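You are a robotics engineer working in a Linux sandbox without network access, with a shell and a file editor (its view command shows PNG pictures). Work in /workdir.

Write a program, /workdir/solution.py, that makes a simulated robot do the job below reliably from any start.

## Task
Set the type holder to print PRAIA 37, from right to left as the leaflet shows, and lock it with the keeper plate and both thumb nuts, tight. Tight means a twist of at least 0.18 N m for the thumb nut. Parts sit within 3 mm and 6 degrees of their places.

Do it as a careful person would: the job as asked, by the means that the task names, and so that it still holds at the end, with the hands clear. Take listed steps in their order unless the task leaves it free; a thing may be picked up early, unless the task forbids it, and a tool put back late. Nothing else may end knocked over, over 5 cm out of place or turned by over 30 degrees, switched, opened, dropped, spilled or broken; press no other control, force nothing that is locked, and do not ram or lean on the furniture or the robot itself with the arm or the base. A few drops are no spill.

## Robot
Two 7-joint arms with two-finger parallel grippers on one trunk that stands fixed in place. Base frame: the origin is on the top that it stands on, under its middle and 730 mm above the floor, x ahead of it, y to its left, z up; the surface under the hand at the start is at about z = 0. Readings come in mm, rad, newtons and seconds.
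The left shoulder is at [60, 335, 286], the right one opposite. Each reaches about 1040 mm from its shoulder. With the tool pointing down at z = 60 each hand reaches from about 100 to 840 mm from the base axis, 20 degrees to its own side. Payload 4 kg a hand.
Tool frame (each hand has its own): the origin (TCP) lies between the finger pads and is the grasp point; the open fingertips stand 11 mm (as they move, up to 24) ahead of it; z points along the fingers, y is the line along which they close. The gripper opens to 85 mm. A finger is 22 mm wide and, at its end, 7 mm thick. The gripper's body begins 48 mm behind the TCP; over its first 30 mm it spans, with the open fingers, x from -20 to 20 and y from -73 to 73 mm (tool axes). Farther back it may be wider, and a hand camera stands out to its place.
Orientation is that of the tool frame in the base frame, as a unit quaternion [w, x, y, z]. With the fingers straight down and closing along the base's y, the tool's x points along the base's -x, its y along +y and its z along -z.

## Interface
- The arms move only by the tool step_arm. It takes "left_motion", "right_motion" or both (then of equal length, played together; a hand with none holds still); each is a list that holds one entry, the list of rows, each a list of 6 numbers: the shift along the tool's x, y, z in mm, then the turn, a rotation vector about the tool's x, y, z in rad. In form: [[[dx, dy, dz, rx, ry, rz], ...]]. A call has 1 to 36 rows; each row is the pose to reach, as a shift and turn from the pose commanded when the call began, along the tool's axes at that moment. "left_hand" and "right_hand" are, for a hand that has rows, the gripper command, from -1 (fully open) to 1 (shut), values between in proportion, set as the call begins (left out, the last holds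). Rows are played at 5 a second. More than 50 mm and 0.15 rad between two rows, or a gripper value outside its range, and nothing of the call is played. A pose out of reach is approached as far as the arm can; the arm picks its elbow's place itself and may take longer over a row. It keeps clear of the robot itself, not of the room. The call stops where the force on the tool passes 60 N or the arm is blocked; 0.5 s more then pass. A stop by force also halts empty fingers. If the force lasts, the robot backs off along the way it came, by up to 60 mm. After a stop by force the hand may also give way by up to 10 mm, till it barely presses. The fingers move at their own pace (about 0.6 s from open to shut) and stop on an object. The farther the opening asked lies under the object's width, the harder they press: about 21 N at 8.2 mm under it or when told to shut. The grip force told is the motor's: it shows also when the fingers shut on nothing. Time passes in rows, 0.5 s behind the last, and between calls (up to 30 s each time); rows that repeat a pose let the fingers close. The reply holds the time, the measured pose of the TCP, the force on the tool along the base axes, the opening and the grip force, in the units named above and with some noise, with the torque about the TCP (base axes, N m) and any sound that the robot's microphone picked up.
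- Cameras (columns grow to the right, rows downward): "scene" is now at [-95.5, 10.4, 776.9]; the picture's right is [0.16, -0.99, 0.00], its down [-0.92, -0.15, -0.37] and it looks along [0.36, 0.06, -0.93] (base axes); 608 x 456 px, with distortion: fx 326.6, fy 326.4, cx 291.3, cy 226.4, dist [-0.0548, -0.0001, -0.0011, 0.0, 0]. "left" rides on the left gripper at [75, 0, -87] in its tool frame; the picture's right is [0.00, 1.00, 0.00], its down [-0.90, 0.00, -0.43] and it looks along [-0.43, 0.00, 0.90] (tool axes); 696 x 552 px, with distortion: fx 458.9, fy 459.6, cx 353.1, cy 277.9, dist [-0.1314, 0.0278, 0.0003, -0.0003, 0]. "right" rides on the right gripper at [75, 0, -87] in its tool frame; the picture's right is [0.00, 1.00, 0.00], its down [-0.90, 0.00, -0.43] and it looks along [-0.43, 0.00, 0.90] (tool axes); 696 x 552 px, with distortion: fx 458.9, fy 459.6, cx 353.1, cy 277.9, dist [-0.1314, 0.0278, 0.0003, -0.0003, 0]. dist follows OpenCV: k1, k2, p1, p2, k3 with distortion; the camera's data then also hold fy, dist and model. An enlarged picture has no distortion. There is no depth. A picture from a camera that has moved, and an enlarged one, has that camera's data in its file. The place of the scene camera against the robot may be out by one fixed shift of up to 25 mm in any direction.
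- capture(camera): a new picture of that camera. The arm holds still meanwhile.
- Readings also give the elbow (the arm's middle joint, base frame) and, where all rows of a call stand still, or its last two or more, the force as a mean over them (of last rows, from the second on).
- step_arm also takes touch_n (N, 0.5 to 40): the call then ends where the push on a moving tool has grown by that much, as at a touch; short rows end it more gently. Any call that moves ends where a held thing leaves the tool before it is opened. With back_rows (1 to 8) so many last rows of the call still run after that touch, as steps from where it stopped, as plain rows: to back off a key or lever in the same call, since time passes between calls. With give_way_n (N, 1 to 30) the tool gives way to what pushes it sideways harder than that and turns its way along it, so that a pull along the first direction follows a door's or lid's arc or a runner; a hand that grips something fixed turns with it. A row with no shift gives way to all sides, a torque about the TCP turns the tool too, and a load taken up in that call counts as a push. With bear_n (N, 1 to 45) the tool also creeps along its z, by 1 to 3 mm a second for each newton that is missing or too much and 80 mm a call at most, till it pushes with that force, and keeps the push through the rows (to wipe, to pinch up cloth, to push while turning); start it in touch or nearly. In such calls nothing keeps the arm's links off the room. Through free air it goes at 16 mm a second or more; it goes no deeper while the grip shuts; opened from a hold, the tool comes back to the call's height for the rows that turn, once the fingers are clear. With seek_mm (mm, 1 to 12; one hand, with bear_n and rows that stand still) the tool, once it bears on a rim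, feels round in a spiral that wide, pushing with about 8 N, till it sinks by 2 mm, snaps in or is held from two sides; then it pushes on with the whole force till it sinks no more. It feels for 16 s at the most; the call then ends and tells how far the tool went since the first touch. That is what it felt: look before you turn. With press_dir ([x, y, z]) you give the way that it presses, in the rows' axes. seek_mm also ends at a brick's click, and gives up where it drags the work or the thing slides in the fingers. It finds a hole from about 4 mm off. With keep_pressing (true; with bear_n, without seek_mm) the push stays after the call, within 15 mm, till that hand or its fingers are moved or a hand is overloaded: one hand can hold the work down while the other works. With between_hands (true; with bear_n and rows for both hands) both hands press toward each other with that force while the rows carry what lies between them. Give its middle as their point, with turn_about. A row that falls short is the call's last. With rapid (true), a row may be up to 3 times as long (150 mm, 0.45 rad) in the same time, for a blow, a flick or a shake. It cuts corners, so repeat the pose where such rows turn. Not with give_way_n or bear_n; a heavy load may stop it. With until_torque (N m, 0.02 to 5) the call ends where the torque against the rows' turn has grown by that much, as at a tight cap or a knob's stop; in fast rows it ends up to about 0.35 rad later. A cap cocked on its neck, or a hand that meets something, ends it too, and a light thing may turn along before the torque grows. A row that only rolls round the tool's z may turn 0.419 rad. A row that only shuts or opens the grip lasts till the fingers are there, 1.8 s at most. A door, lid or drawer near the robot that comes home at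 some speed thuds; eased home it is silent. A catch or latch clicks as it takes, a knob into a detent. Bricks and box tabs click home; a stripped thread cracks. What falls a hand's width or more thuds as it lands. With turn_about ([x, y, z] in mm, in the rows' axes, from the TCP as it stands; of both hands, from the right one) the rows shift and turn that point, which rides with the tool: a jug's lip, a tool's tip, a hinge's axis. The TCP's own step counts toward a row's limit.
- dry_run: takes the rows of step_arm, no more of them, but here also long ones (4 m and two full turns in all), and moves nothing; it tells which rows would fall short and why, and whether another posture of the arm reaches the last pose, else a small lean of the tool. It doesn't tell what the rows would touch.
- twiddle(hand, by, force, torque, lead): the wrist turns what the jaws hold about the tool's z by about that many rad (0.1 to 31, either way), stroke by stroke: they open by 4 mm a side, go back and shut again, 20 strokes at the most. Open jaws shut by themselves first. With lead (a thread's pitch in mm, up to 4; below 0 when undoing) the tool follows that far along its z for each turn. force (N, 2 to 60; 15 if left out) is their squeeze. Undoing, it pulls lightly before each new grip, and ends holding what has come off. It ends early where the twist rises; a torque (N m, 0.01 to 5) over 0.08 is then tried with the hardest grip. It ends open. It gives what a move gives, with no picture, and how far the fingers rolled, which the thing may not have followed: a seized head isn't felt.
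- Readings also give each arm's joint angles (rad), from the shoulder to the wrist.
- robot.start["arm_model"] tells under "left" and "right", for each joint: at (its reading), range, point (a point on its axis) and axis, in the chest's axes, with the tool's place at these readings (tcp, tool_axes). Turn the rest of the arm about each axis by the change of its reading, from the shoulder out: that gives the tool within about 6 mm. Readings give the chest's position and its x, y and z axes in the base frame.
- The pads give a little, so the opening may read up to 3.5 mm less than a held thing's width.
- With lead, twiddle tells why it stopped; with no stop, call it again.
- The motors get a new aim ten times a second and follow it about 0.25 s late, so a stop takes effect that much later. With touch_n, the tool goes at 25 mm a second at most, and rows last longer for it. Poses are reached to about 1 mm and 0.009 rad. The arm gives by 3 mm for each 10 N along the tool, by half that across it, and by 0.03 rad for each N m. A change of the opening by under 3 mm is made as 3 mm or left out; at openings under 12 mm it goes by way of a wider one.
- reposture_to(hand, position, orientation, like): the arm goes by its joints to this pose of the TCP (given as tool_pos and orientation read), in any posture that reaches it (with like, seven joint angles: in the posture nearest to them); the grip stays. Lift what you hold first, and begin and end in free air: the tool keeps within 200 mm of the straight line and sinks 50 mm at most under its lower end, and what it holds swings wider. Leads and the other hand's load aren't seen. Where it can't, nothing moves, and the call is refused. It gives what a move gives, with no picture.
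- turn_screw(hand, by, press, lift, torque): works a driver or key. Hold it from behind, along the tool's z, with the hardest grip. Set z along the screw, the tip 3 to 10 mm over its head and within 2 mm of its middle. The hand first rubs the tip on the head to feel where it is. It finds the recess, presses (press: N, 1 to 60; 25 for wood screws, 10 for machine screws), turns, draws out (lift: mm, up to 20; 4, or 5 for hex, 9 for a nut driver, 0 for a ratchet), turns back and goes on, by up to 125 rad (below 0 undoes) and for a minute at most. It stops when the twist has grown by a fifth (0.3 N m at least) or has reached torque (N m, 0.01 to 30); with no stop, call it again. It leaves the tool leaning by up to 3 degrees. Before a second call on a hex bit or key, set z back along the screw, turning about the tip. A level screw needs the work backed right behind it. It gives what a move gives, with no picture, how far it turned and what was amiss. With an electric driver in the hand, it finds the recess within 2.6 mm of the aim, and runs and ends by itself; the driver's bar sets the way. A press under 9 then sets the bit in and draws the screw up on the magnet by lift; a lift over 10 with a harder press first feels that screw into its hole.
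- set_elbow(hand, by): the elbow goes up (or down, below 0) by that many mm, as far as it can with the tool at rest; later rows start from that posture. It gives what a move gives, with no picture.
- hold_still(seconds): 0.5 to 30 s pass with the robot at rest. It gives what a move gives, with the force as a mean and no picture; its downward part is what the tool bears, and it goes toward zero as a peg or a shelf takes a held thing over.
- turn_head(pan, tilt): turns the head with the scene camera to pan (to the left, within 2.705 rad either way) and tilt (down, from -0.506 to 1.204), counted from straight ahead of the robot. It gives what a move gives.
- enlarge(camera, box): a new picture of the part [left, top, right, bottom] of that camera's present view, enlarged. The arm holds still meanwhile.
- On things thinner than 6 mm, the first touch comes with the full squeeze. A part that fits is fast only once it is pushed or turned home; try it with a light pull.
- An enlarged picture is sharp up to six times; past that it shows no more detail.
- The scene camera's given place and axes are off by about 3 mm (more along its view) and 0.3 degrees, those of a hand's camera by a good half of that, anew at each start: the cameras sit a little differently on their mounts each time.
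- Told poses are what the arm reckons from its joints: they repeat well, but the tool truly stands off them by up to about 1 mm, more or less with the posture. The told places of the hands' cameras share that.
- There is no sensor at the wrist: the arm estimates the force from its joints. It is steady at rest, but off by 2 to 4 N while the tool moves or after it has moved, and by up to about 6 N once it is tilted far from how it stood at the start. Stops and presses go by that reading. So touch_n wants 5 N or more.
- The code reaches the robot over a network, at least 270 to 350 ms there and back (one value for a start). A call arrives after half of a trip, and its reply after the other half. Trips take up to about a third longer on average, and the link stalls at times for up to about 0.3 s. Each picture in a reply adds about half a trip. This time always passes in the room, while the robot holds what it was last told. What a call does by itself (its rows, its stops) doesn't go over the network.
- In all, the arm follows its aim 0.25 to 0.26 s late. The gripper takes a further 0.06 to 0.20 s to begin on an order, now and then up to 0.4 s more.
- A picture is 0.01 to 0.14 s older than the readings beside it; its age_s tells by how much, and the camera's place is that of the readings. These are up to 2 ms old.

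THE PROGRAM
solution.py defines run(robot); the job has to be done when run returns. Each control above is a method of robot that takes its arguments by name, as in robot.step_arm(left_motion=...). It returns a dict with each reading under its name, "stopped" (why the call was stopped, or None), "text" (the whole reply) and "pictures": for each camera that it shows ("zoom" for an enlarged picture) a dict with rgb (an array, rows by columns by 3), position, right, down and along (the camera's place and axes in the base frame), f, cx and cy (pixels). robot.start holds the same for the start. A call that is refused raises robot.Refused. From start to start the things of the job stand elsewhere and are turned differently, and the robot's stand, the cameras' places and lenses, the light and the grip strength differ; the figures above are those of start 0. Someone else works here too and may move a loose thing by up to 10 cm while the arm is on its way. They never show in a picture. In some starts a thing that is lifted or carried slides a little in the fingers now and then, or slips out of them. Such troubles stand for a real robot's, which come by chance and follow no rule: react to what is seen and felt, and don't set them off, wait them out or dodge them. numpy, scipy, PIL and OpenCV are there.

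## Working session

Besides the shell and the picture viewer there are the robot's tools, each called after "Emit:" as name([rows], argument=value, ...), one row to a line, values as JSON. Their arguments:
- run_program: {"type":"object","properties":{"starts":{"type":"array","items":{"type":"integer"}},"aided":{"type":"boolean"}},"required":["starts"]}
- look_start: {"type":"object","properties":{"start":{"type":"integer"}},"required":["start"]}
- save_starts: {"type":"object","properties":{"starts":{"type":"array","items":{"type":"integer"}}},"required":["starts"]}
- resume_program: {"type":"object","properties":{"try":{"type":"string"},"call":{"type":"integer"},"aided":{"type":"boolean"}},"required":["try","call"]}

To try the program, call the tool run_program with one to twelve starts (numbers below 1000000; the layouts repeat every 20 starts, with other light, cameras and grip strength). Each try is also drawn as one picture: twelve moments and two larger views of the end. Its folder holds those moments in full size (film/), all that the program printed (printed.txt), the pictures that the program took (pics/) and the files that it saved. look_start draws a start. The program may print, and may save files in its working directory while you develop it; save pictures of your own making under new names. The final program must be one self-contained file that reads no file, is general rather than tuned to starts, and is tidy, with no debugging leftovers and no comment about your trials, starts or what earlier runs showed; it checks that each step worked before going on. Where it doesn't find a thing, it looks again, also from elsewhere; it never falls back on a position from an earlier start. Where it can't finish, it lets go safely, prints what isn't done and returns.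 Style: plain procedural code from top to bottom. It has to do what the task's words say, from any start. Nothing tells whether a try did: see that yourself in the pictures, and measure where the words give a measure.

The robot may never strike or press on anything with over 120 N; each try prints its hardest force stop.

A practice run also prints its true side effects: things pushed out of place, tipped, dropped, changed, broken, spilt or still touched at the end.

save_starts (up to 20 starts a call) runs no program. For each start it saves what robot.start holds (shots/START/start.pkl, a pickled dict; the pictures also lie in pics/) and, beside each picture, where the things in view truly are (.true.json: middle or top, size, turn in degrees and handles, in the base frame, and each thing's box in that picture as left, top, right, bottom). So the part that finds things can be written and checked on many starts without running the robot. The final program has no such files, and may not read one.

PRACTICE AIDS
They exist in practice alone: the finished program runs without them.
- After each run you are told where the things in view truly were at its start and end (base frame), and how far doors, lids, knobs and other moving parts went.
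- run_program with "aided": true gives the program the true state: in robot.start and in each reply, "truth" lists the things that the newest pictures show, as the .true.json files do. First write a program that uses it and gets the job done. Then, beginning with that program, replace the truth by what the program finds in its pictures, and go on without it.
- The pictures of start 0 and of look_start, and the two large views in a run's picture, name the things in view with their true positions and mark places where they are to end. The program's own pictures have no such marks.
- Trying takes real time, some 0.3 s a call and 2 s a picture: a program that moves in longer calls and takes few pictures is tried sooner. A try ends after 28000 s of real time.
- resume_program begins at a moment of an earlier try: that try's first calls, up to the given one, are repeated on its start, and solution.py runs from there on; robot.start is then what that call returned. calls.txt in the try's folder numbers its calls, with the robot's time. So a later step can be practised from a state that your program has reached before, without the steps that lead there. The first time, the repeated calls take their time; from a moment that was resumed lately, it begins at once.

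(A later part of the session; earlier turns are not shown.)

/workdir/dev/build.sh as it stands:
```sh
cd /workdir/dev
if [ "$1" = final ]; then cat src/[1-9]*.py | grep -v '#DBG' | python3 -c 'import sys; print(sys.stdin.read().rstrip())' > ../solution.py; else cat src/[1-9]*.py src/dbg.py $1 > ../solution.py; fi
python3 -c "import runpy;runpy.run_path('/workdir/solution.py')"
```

View /workdir/runs/030_start227/film.png

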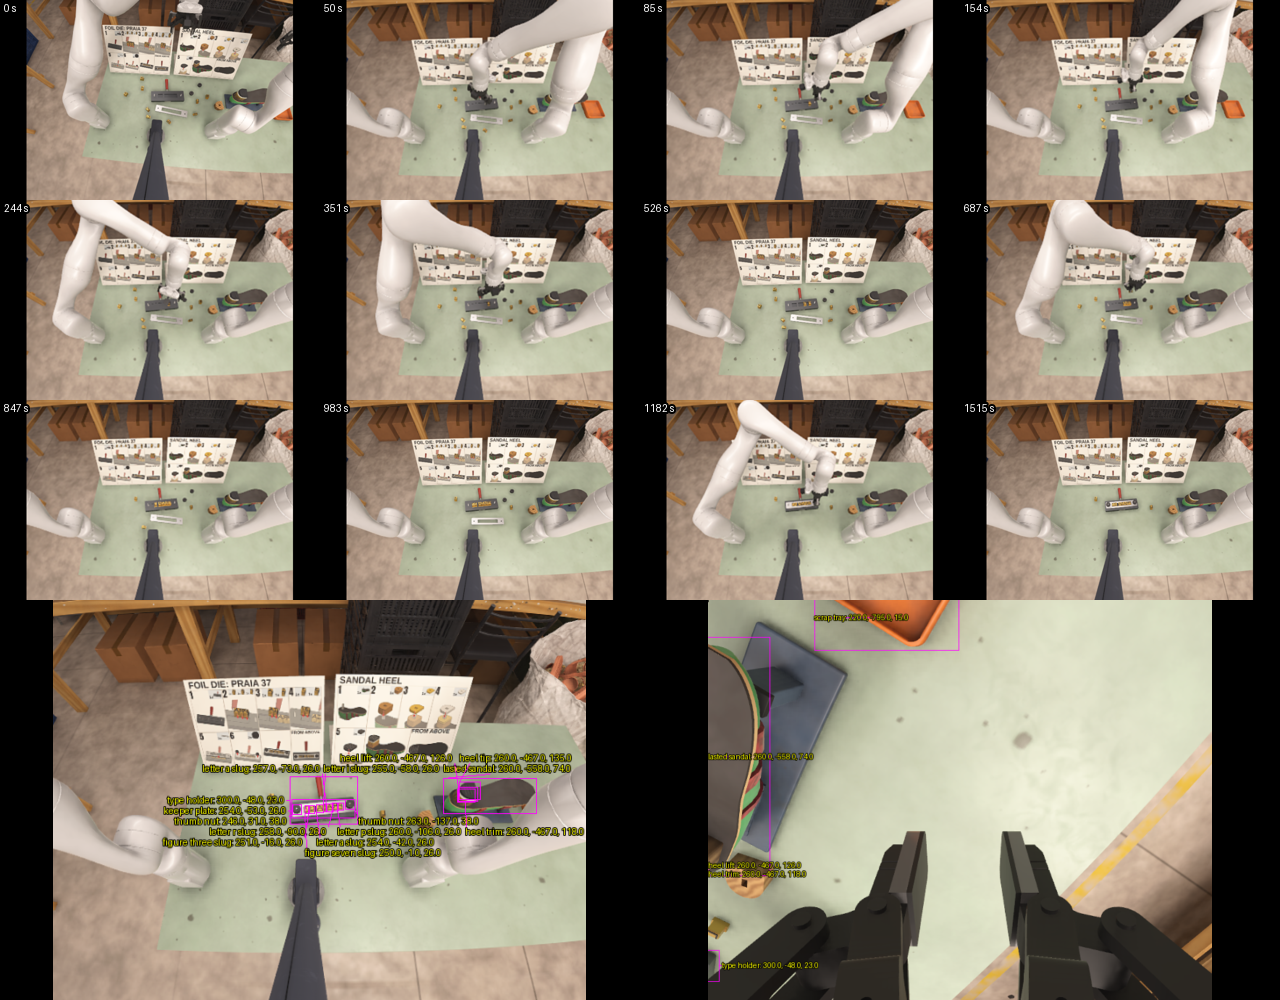

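```bash
cd /workdir/runs && for d in 030_*; do echo "== $d: surveys at: $(grep turn_head $d/calls.txt | awk '{printf "%s(%ds) ",$1,$2}') | twiddles: $(grep twiddle $d/calls.txt | awk '{printf "%s ",$1}')"; done; ls 030_start227/pics | grep png | tr '\n' ' ' | cut -c1-6000
```

```text
== 030_start220: surveys at: 5(20s) 37(75s) 61(112s) 162(282s)  | twiddles: 316 320 324 328 364 368 372 
== 030_start221: surveys at: 5(19s) 94(169s)  | twiddles: 287 291 295 299 303 324 328 332 336 
== 030_start222: surveys at: 5(21s)  | twiddles: 222 226 230 234 257 261 265 269 
== 030_start223: surveys at: 5(17s) 257(471s)  | twiddles: 281 285 289 322 326 330 
== 030_start224: surveys at: 5(19s)  | twiddles: 276 280 284 307 311 315 
== 030_start225: surveys at: 5(19s)  | twiddles: 232 236 240 261 265 269 
== 030_start226: surveys at: 5(18s) 175(318s) 334(602s)  | twiddles: 363 367 371 375 398 402 406 410 
== 030_start227: surveys at: 5(20s) 51(93s) 112(227s) 147(309s) 209(430s) 263(525s) 482(923s) 517(982s)  | twiddles: 558 562 566 570 592 596 600 604 
== 030_start228: surveys at: 5(18s)  | twiddles: 273 277 281 285 307 311 315 319 323 
== 030_start229: surveys at: 5(25s)  | twiddles: 256 260 264 268 289 293 297 301 
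000_left.png 000_right.png 000_scene.png 008_scene.png 009_zoom.png 010_zoom.png 011_zoom.png 012_zoom.png 013_zoom.png 015_zoom.png 016_zoom.png 017_zoom.png 018_zoom.png 019_zoom.png 025_right.png 027_right.png 030_right.png 037_right.png 038_zoom.png 046_right.png 049_right.png 050_zoom.png 058_right.png 059_zoom.png 066_scene.png 067_zoom.png 068_zoom.png 069_zoom.png 070_zoom.png 071_zoom.png 073_zoom.png 074_zoom.png 075_zoom.png 076_zoom.png 077_zoom.png 080_right.png 082_right.png 085_right.png 106_right.png 107_zoom.png 114_left.png 117_left.png 119_left.png 124_left.png 125_zoom.png 132_left.png 139_scene.png 140_zoom.png 141_zoom.png 142_zoom.png 143_zoom.png 144_zoom.png 145_zoom.png 146_zoom.png 147_zoom.png 150_left.png 152_left.png 154_left.png 158_left.png 161_left.png 166_right.png 169_right.png 173_right.png 178_scene.png 179_zoom.png 180_zoom.png 181_zoom.png 182_zoom.png 183_zoom.png 184_zoom.png 185_zoom.png 186_zoom.png 189_left.png 191_left.png 193_left.png 212_left.png 213_zoom.png 219_left.png 222_left.png 223_zoom.png 229_left.png 230_zoom.png 234_left.png 235_zoom.png 245_scene.png 246_zoom.png 247_zoom.png 248_zoom.png 249_zoom.png 250_zoom.png 251_zoom.png 252_zoom.png 253_zoom.png 262_right.png 263_zoom.png 288_right.png 289_zoom.png 296_right.png 302_scene.png 303_zoom.png 304_zoom.png 305_zoom.png 306_zoom.png 307_zoom.png 308_zoom.png 309_zoom.png 310_zoom.png 311_zoom.png 312_zoom.png 313_zoom.png 315_left.png 317_left.png 319_left.png 338_left.png 339_zoom.png 346_left.png 348_left.png 349_zoom.png 356_left.png 357_zoom.png 361_left.png 362_zoom.png 369_left.png 371_left.png 372_zoom.png 379_left.png 380_zoom.png 384_left.png 385_zoom.png 400_left.png 401_zoom.png 408_left.png 410_left.png 411_zoom.png 417_left.png 418_zoom.png 429_right.png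 430_zoom.png 447_left.png 448_zoom.png 455_left.png 457_left.png 458_zoom.png 463_left.png 464_zoom.png 469_left.png 470_zoom.png 477_left.png 479_left.png 480_zoom.png 486_left.png 487_zoom.png 496_right.png 497_zoom.png 504_right.png 506_right.png 507_zoom.png 512_right.png 513_zoom.png 520_left.png 531_scene.png 532_zoom.png 533_zoom.png 534_zoom.png 535_zoom.png 536_zoom.png 537_zoom.png 541_left.png 556_left.png 567_scene.png 568_zoom.png 569_zoom.png 570_zoom.png 571_zoom.png 572_zoom.png 573_zoom.png 577_left.png 583_left.png 585_left.png 590_left.png 594_left.png 595_zoom.png 602_left.png 604_left.png 605_zoom.png 610_left.png 611_zoom.png 615_left.png 616_zoom.png 619_left.png 620_zoom.png 624_left.png 625_zoom.png 631_left.png 632_zoom.png 639_left.png 641_left.png 642_zoom.png 647_left.png 648_zoom.png 651_left.png 652_zoom.png 656_left.png 657_zoom.png 660_left.png 661_zoom.png 
```

```bash
cd /workdir && cat > dev/sheet.py <<'E'
import sys,glob,os
from PIL import Image,ImageDraw
def sheet(items,out,cols=5,w=310):
    h=int(w*552/696)
    rows=-(-len(items)//cols)
    S=Image.new('RGB',(cols*w,rows*h))
    for i,p in enumerate(items):
        if p is None: continue
        im=Image.open(p).convert('RGB').resize((w,h))
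        d=ImageDraw.Draw(im); d.rectangle((0,0,170,12),fill='black'); d.text((2,0),p.split('/')[-3][4:]+' '+os.path.basename(p)[:-4],fill='yellow')
        S.paste(im,((i%cols)*w,(i//cols)*h))
    S.save(out)
if __name__=='__main__':
    # for each re-survey: three pictures before, first two hand pictures after
    items=[]
    for d in sys.argv[2:]:
        ps=sorted(glob.glob(f'/workdir/runs/{d}/pics/*.png'))
        sc=[i for i,p in enumerate(ps) if p.endswith('scene.png')][2:]
        for i in sc:
            after=[k for k in range(i,len(ps)) if ps[k].endswith(('left.png','right.png'))]
            items+=ps[i-3:i]+([ps[after[0]],ps[after[0]+1]] if after else [None,None])
    sheet(items,sys.argv[1])
E
python3 dev/sheet.py /tmp/s227.png 030_start227; python3 dev/sheet.py /tmp/sother.png 030_start220 030_start221 030_start223 030_start226
```

```text
(no output)
```

View /tmp/s227.png

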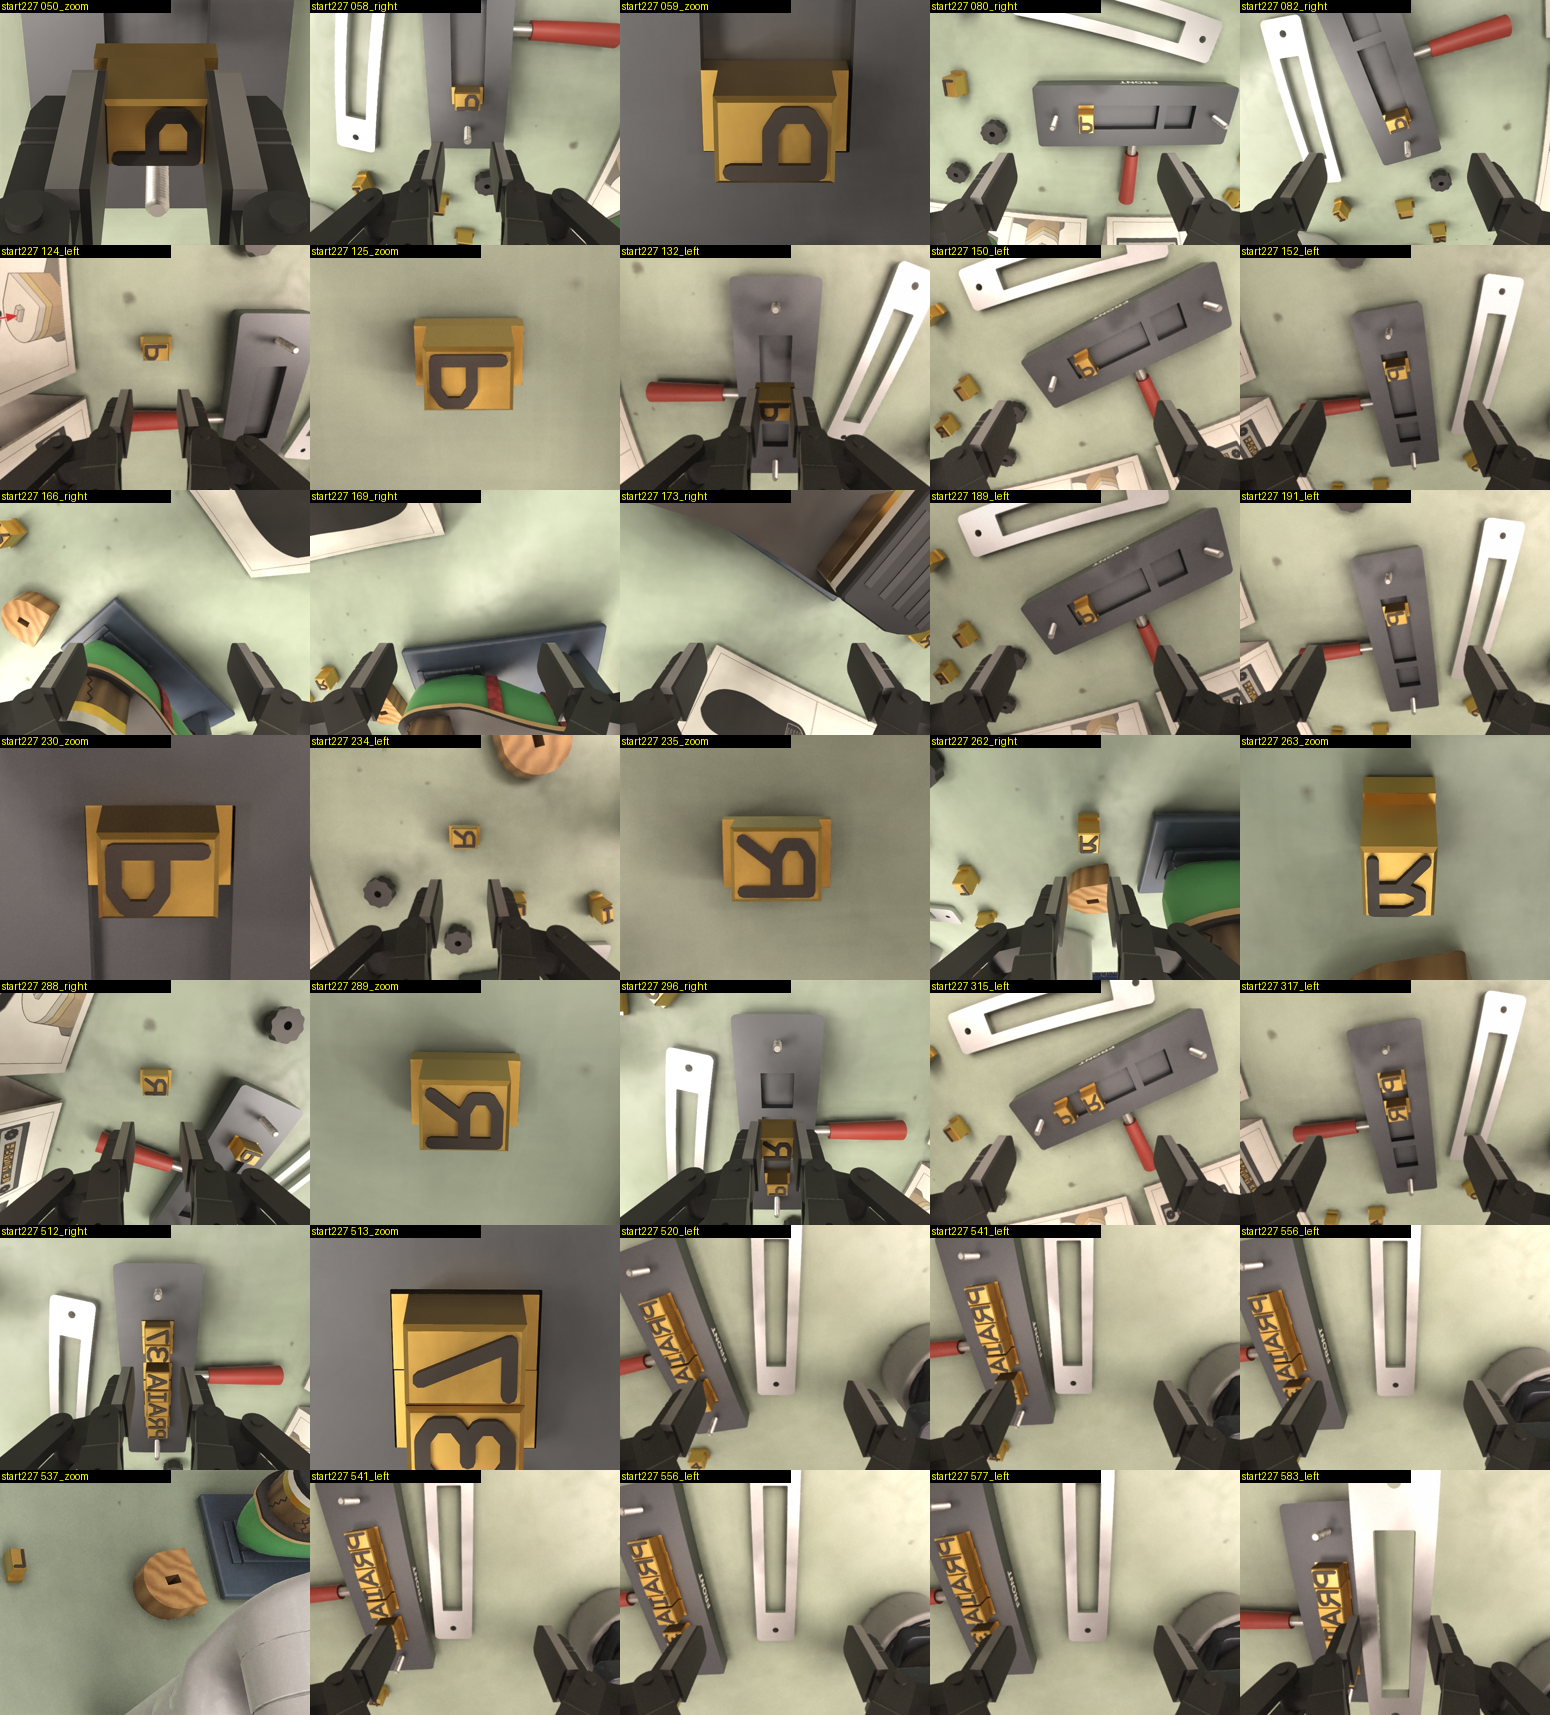

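View /tmp/sother.png

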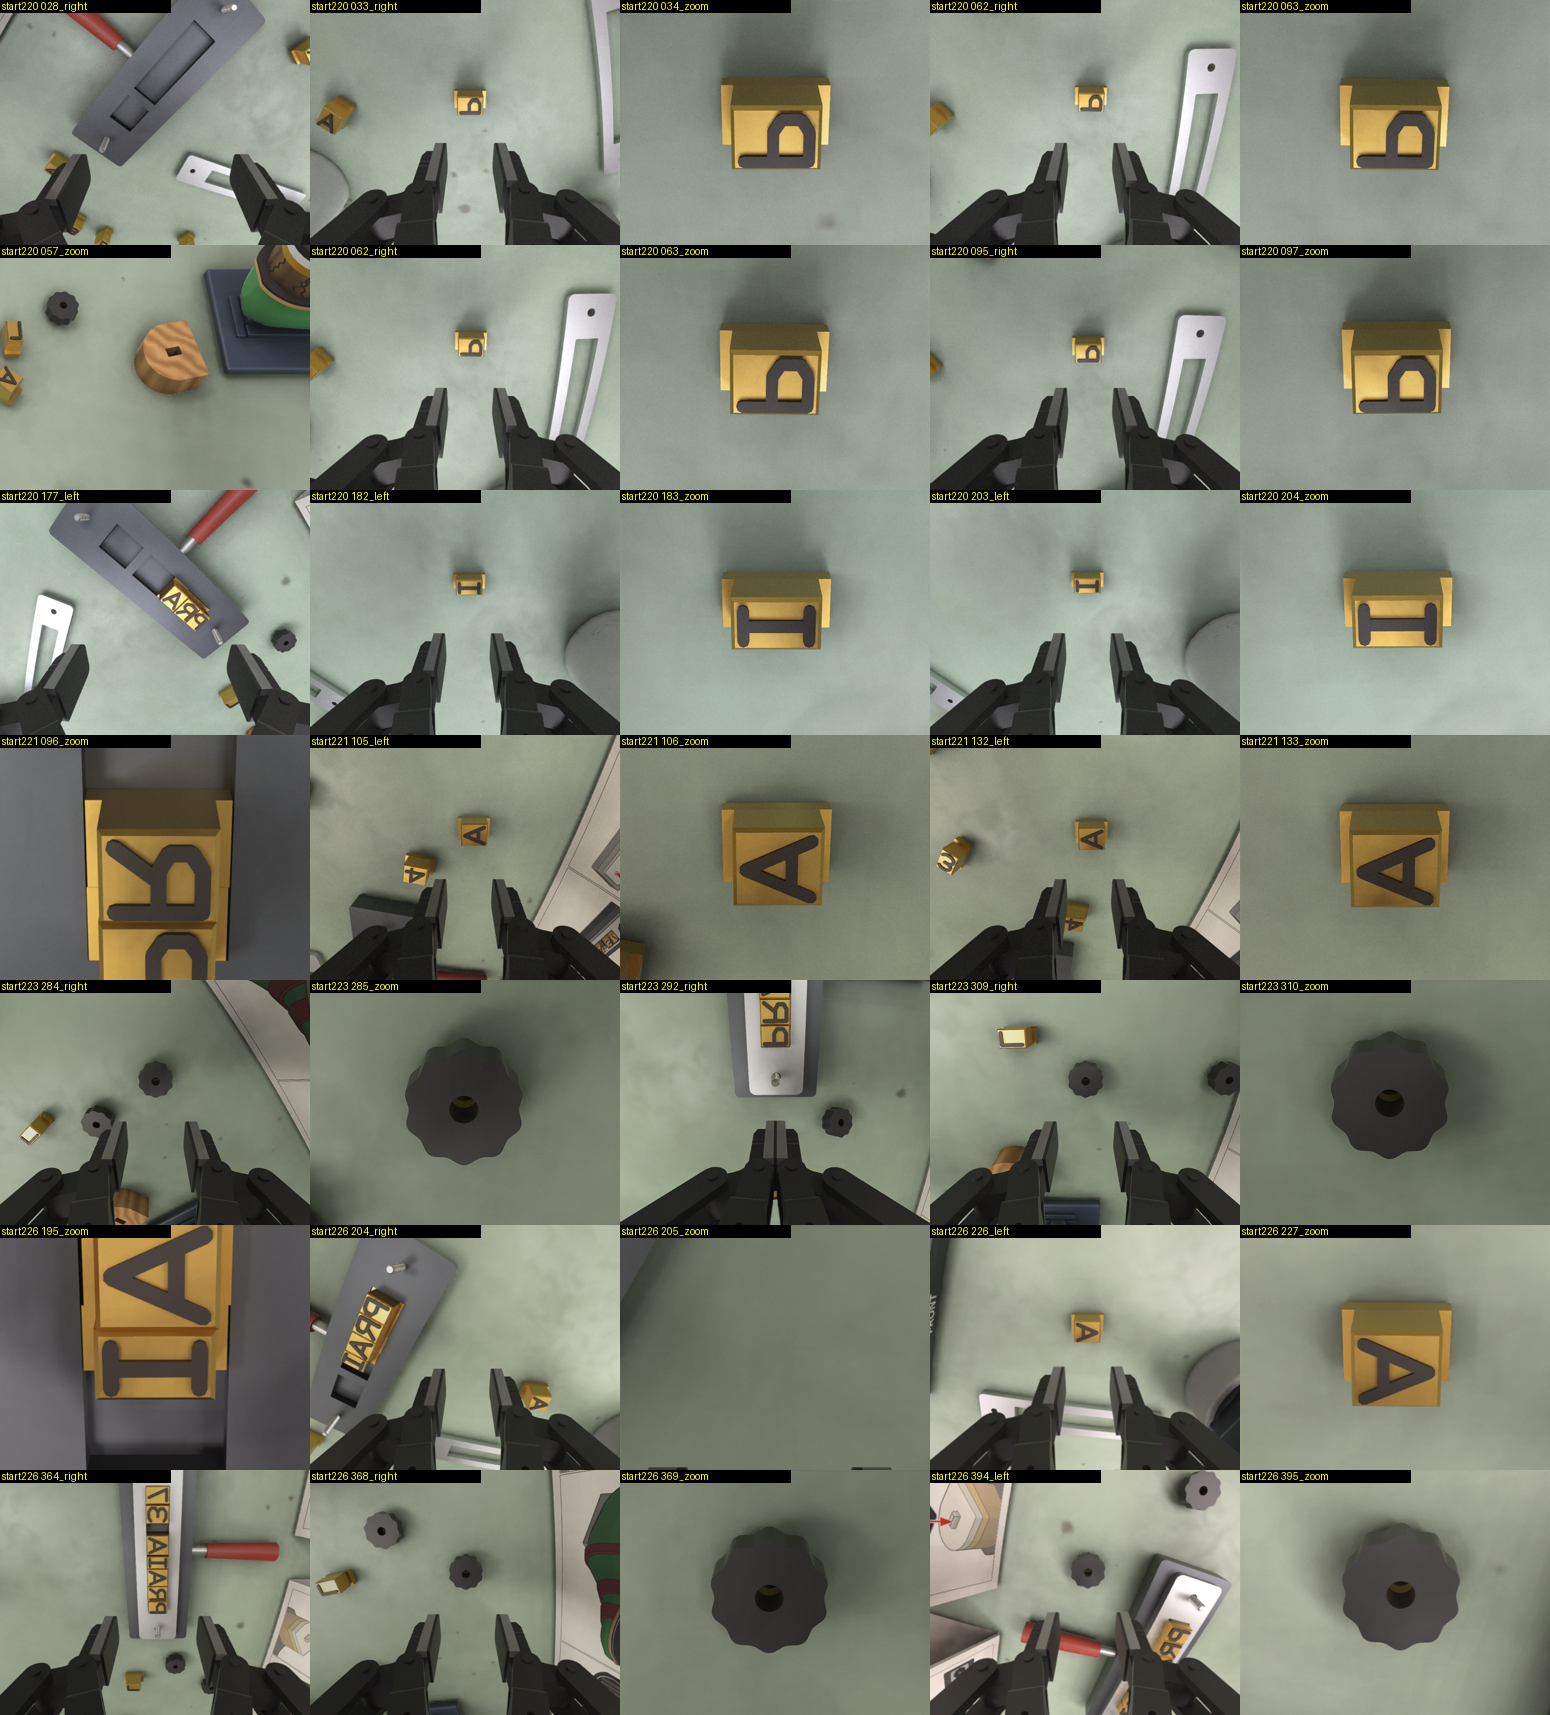

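```bash
cd /workdir && cp solution.py dev/final_030.py && bash dev/build.sh && cat dev/ev.sh dev/lg.sh
```

```text
# ev.sh RUN : notable events of every start of a run
for d in /workdir/runs/$1_start*; do echo "== $(basename $d) min elbow $(grep -oE ' e [0-9]+' $d/log.txt | sort -k2 -n | head -1)"; grep -E "^pick|STOP|LOST|outline|SHORT|REFUSED|set_elbow" $d/log.txt | grep -v "twist at the wrist" | sed -E 's/ +> //; s/ F \[[^]]*\]//; s/ g [0-9.]+ j7 [-0-9.]+//; s/polar.*//; s/the force on the tool changed by as much.*/TOUCH/; s/the held thing left.*/LEFT/; s/, /,/g; s/^ +//' | grep -v "^pick .* flaw 0.00 direct True" | grep -v "\[7\].*TOUCH" | cut -c1-${2:-150}; done
# lg.sh RUN_START from to : compact log
sed -n "$2,$3p" /workdir/runs/$1/log.txt | grep -v "   spot\|checkpoint" | sed -E 's/^ +//; s/the force on the tool changed by as much as was asked; the c/TOUCH/; s/, /,/g; s/from guess/fg/' | cut -c1-${4:-170}
```

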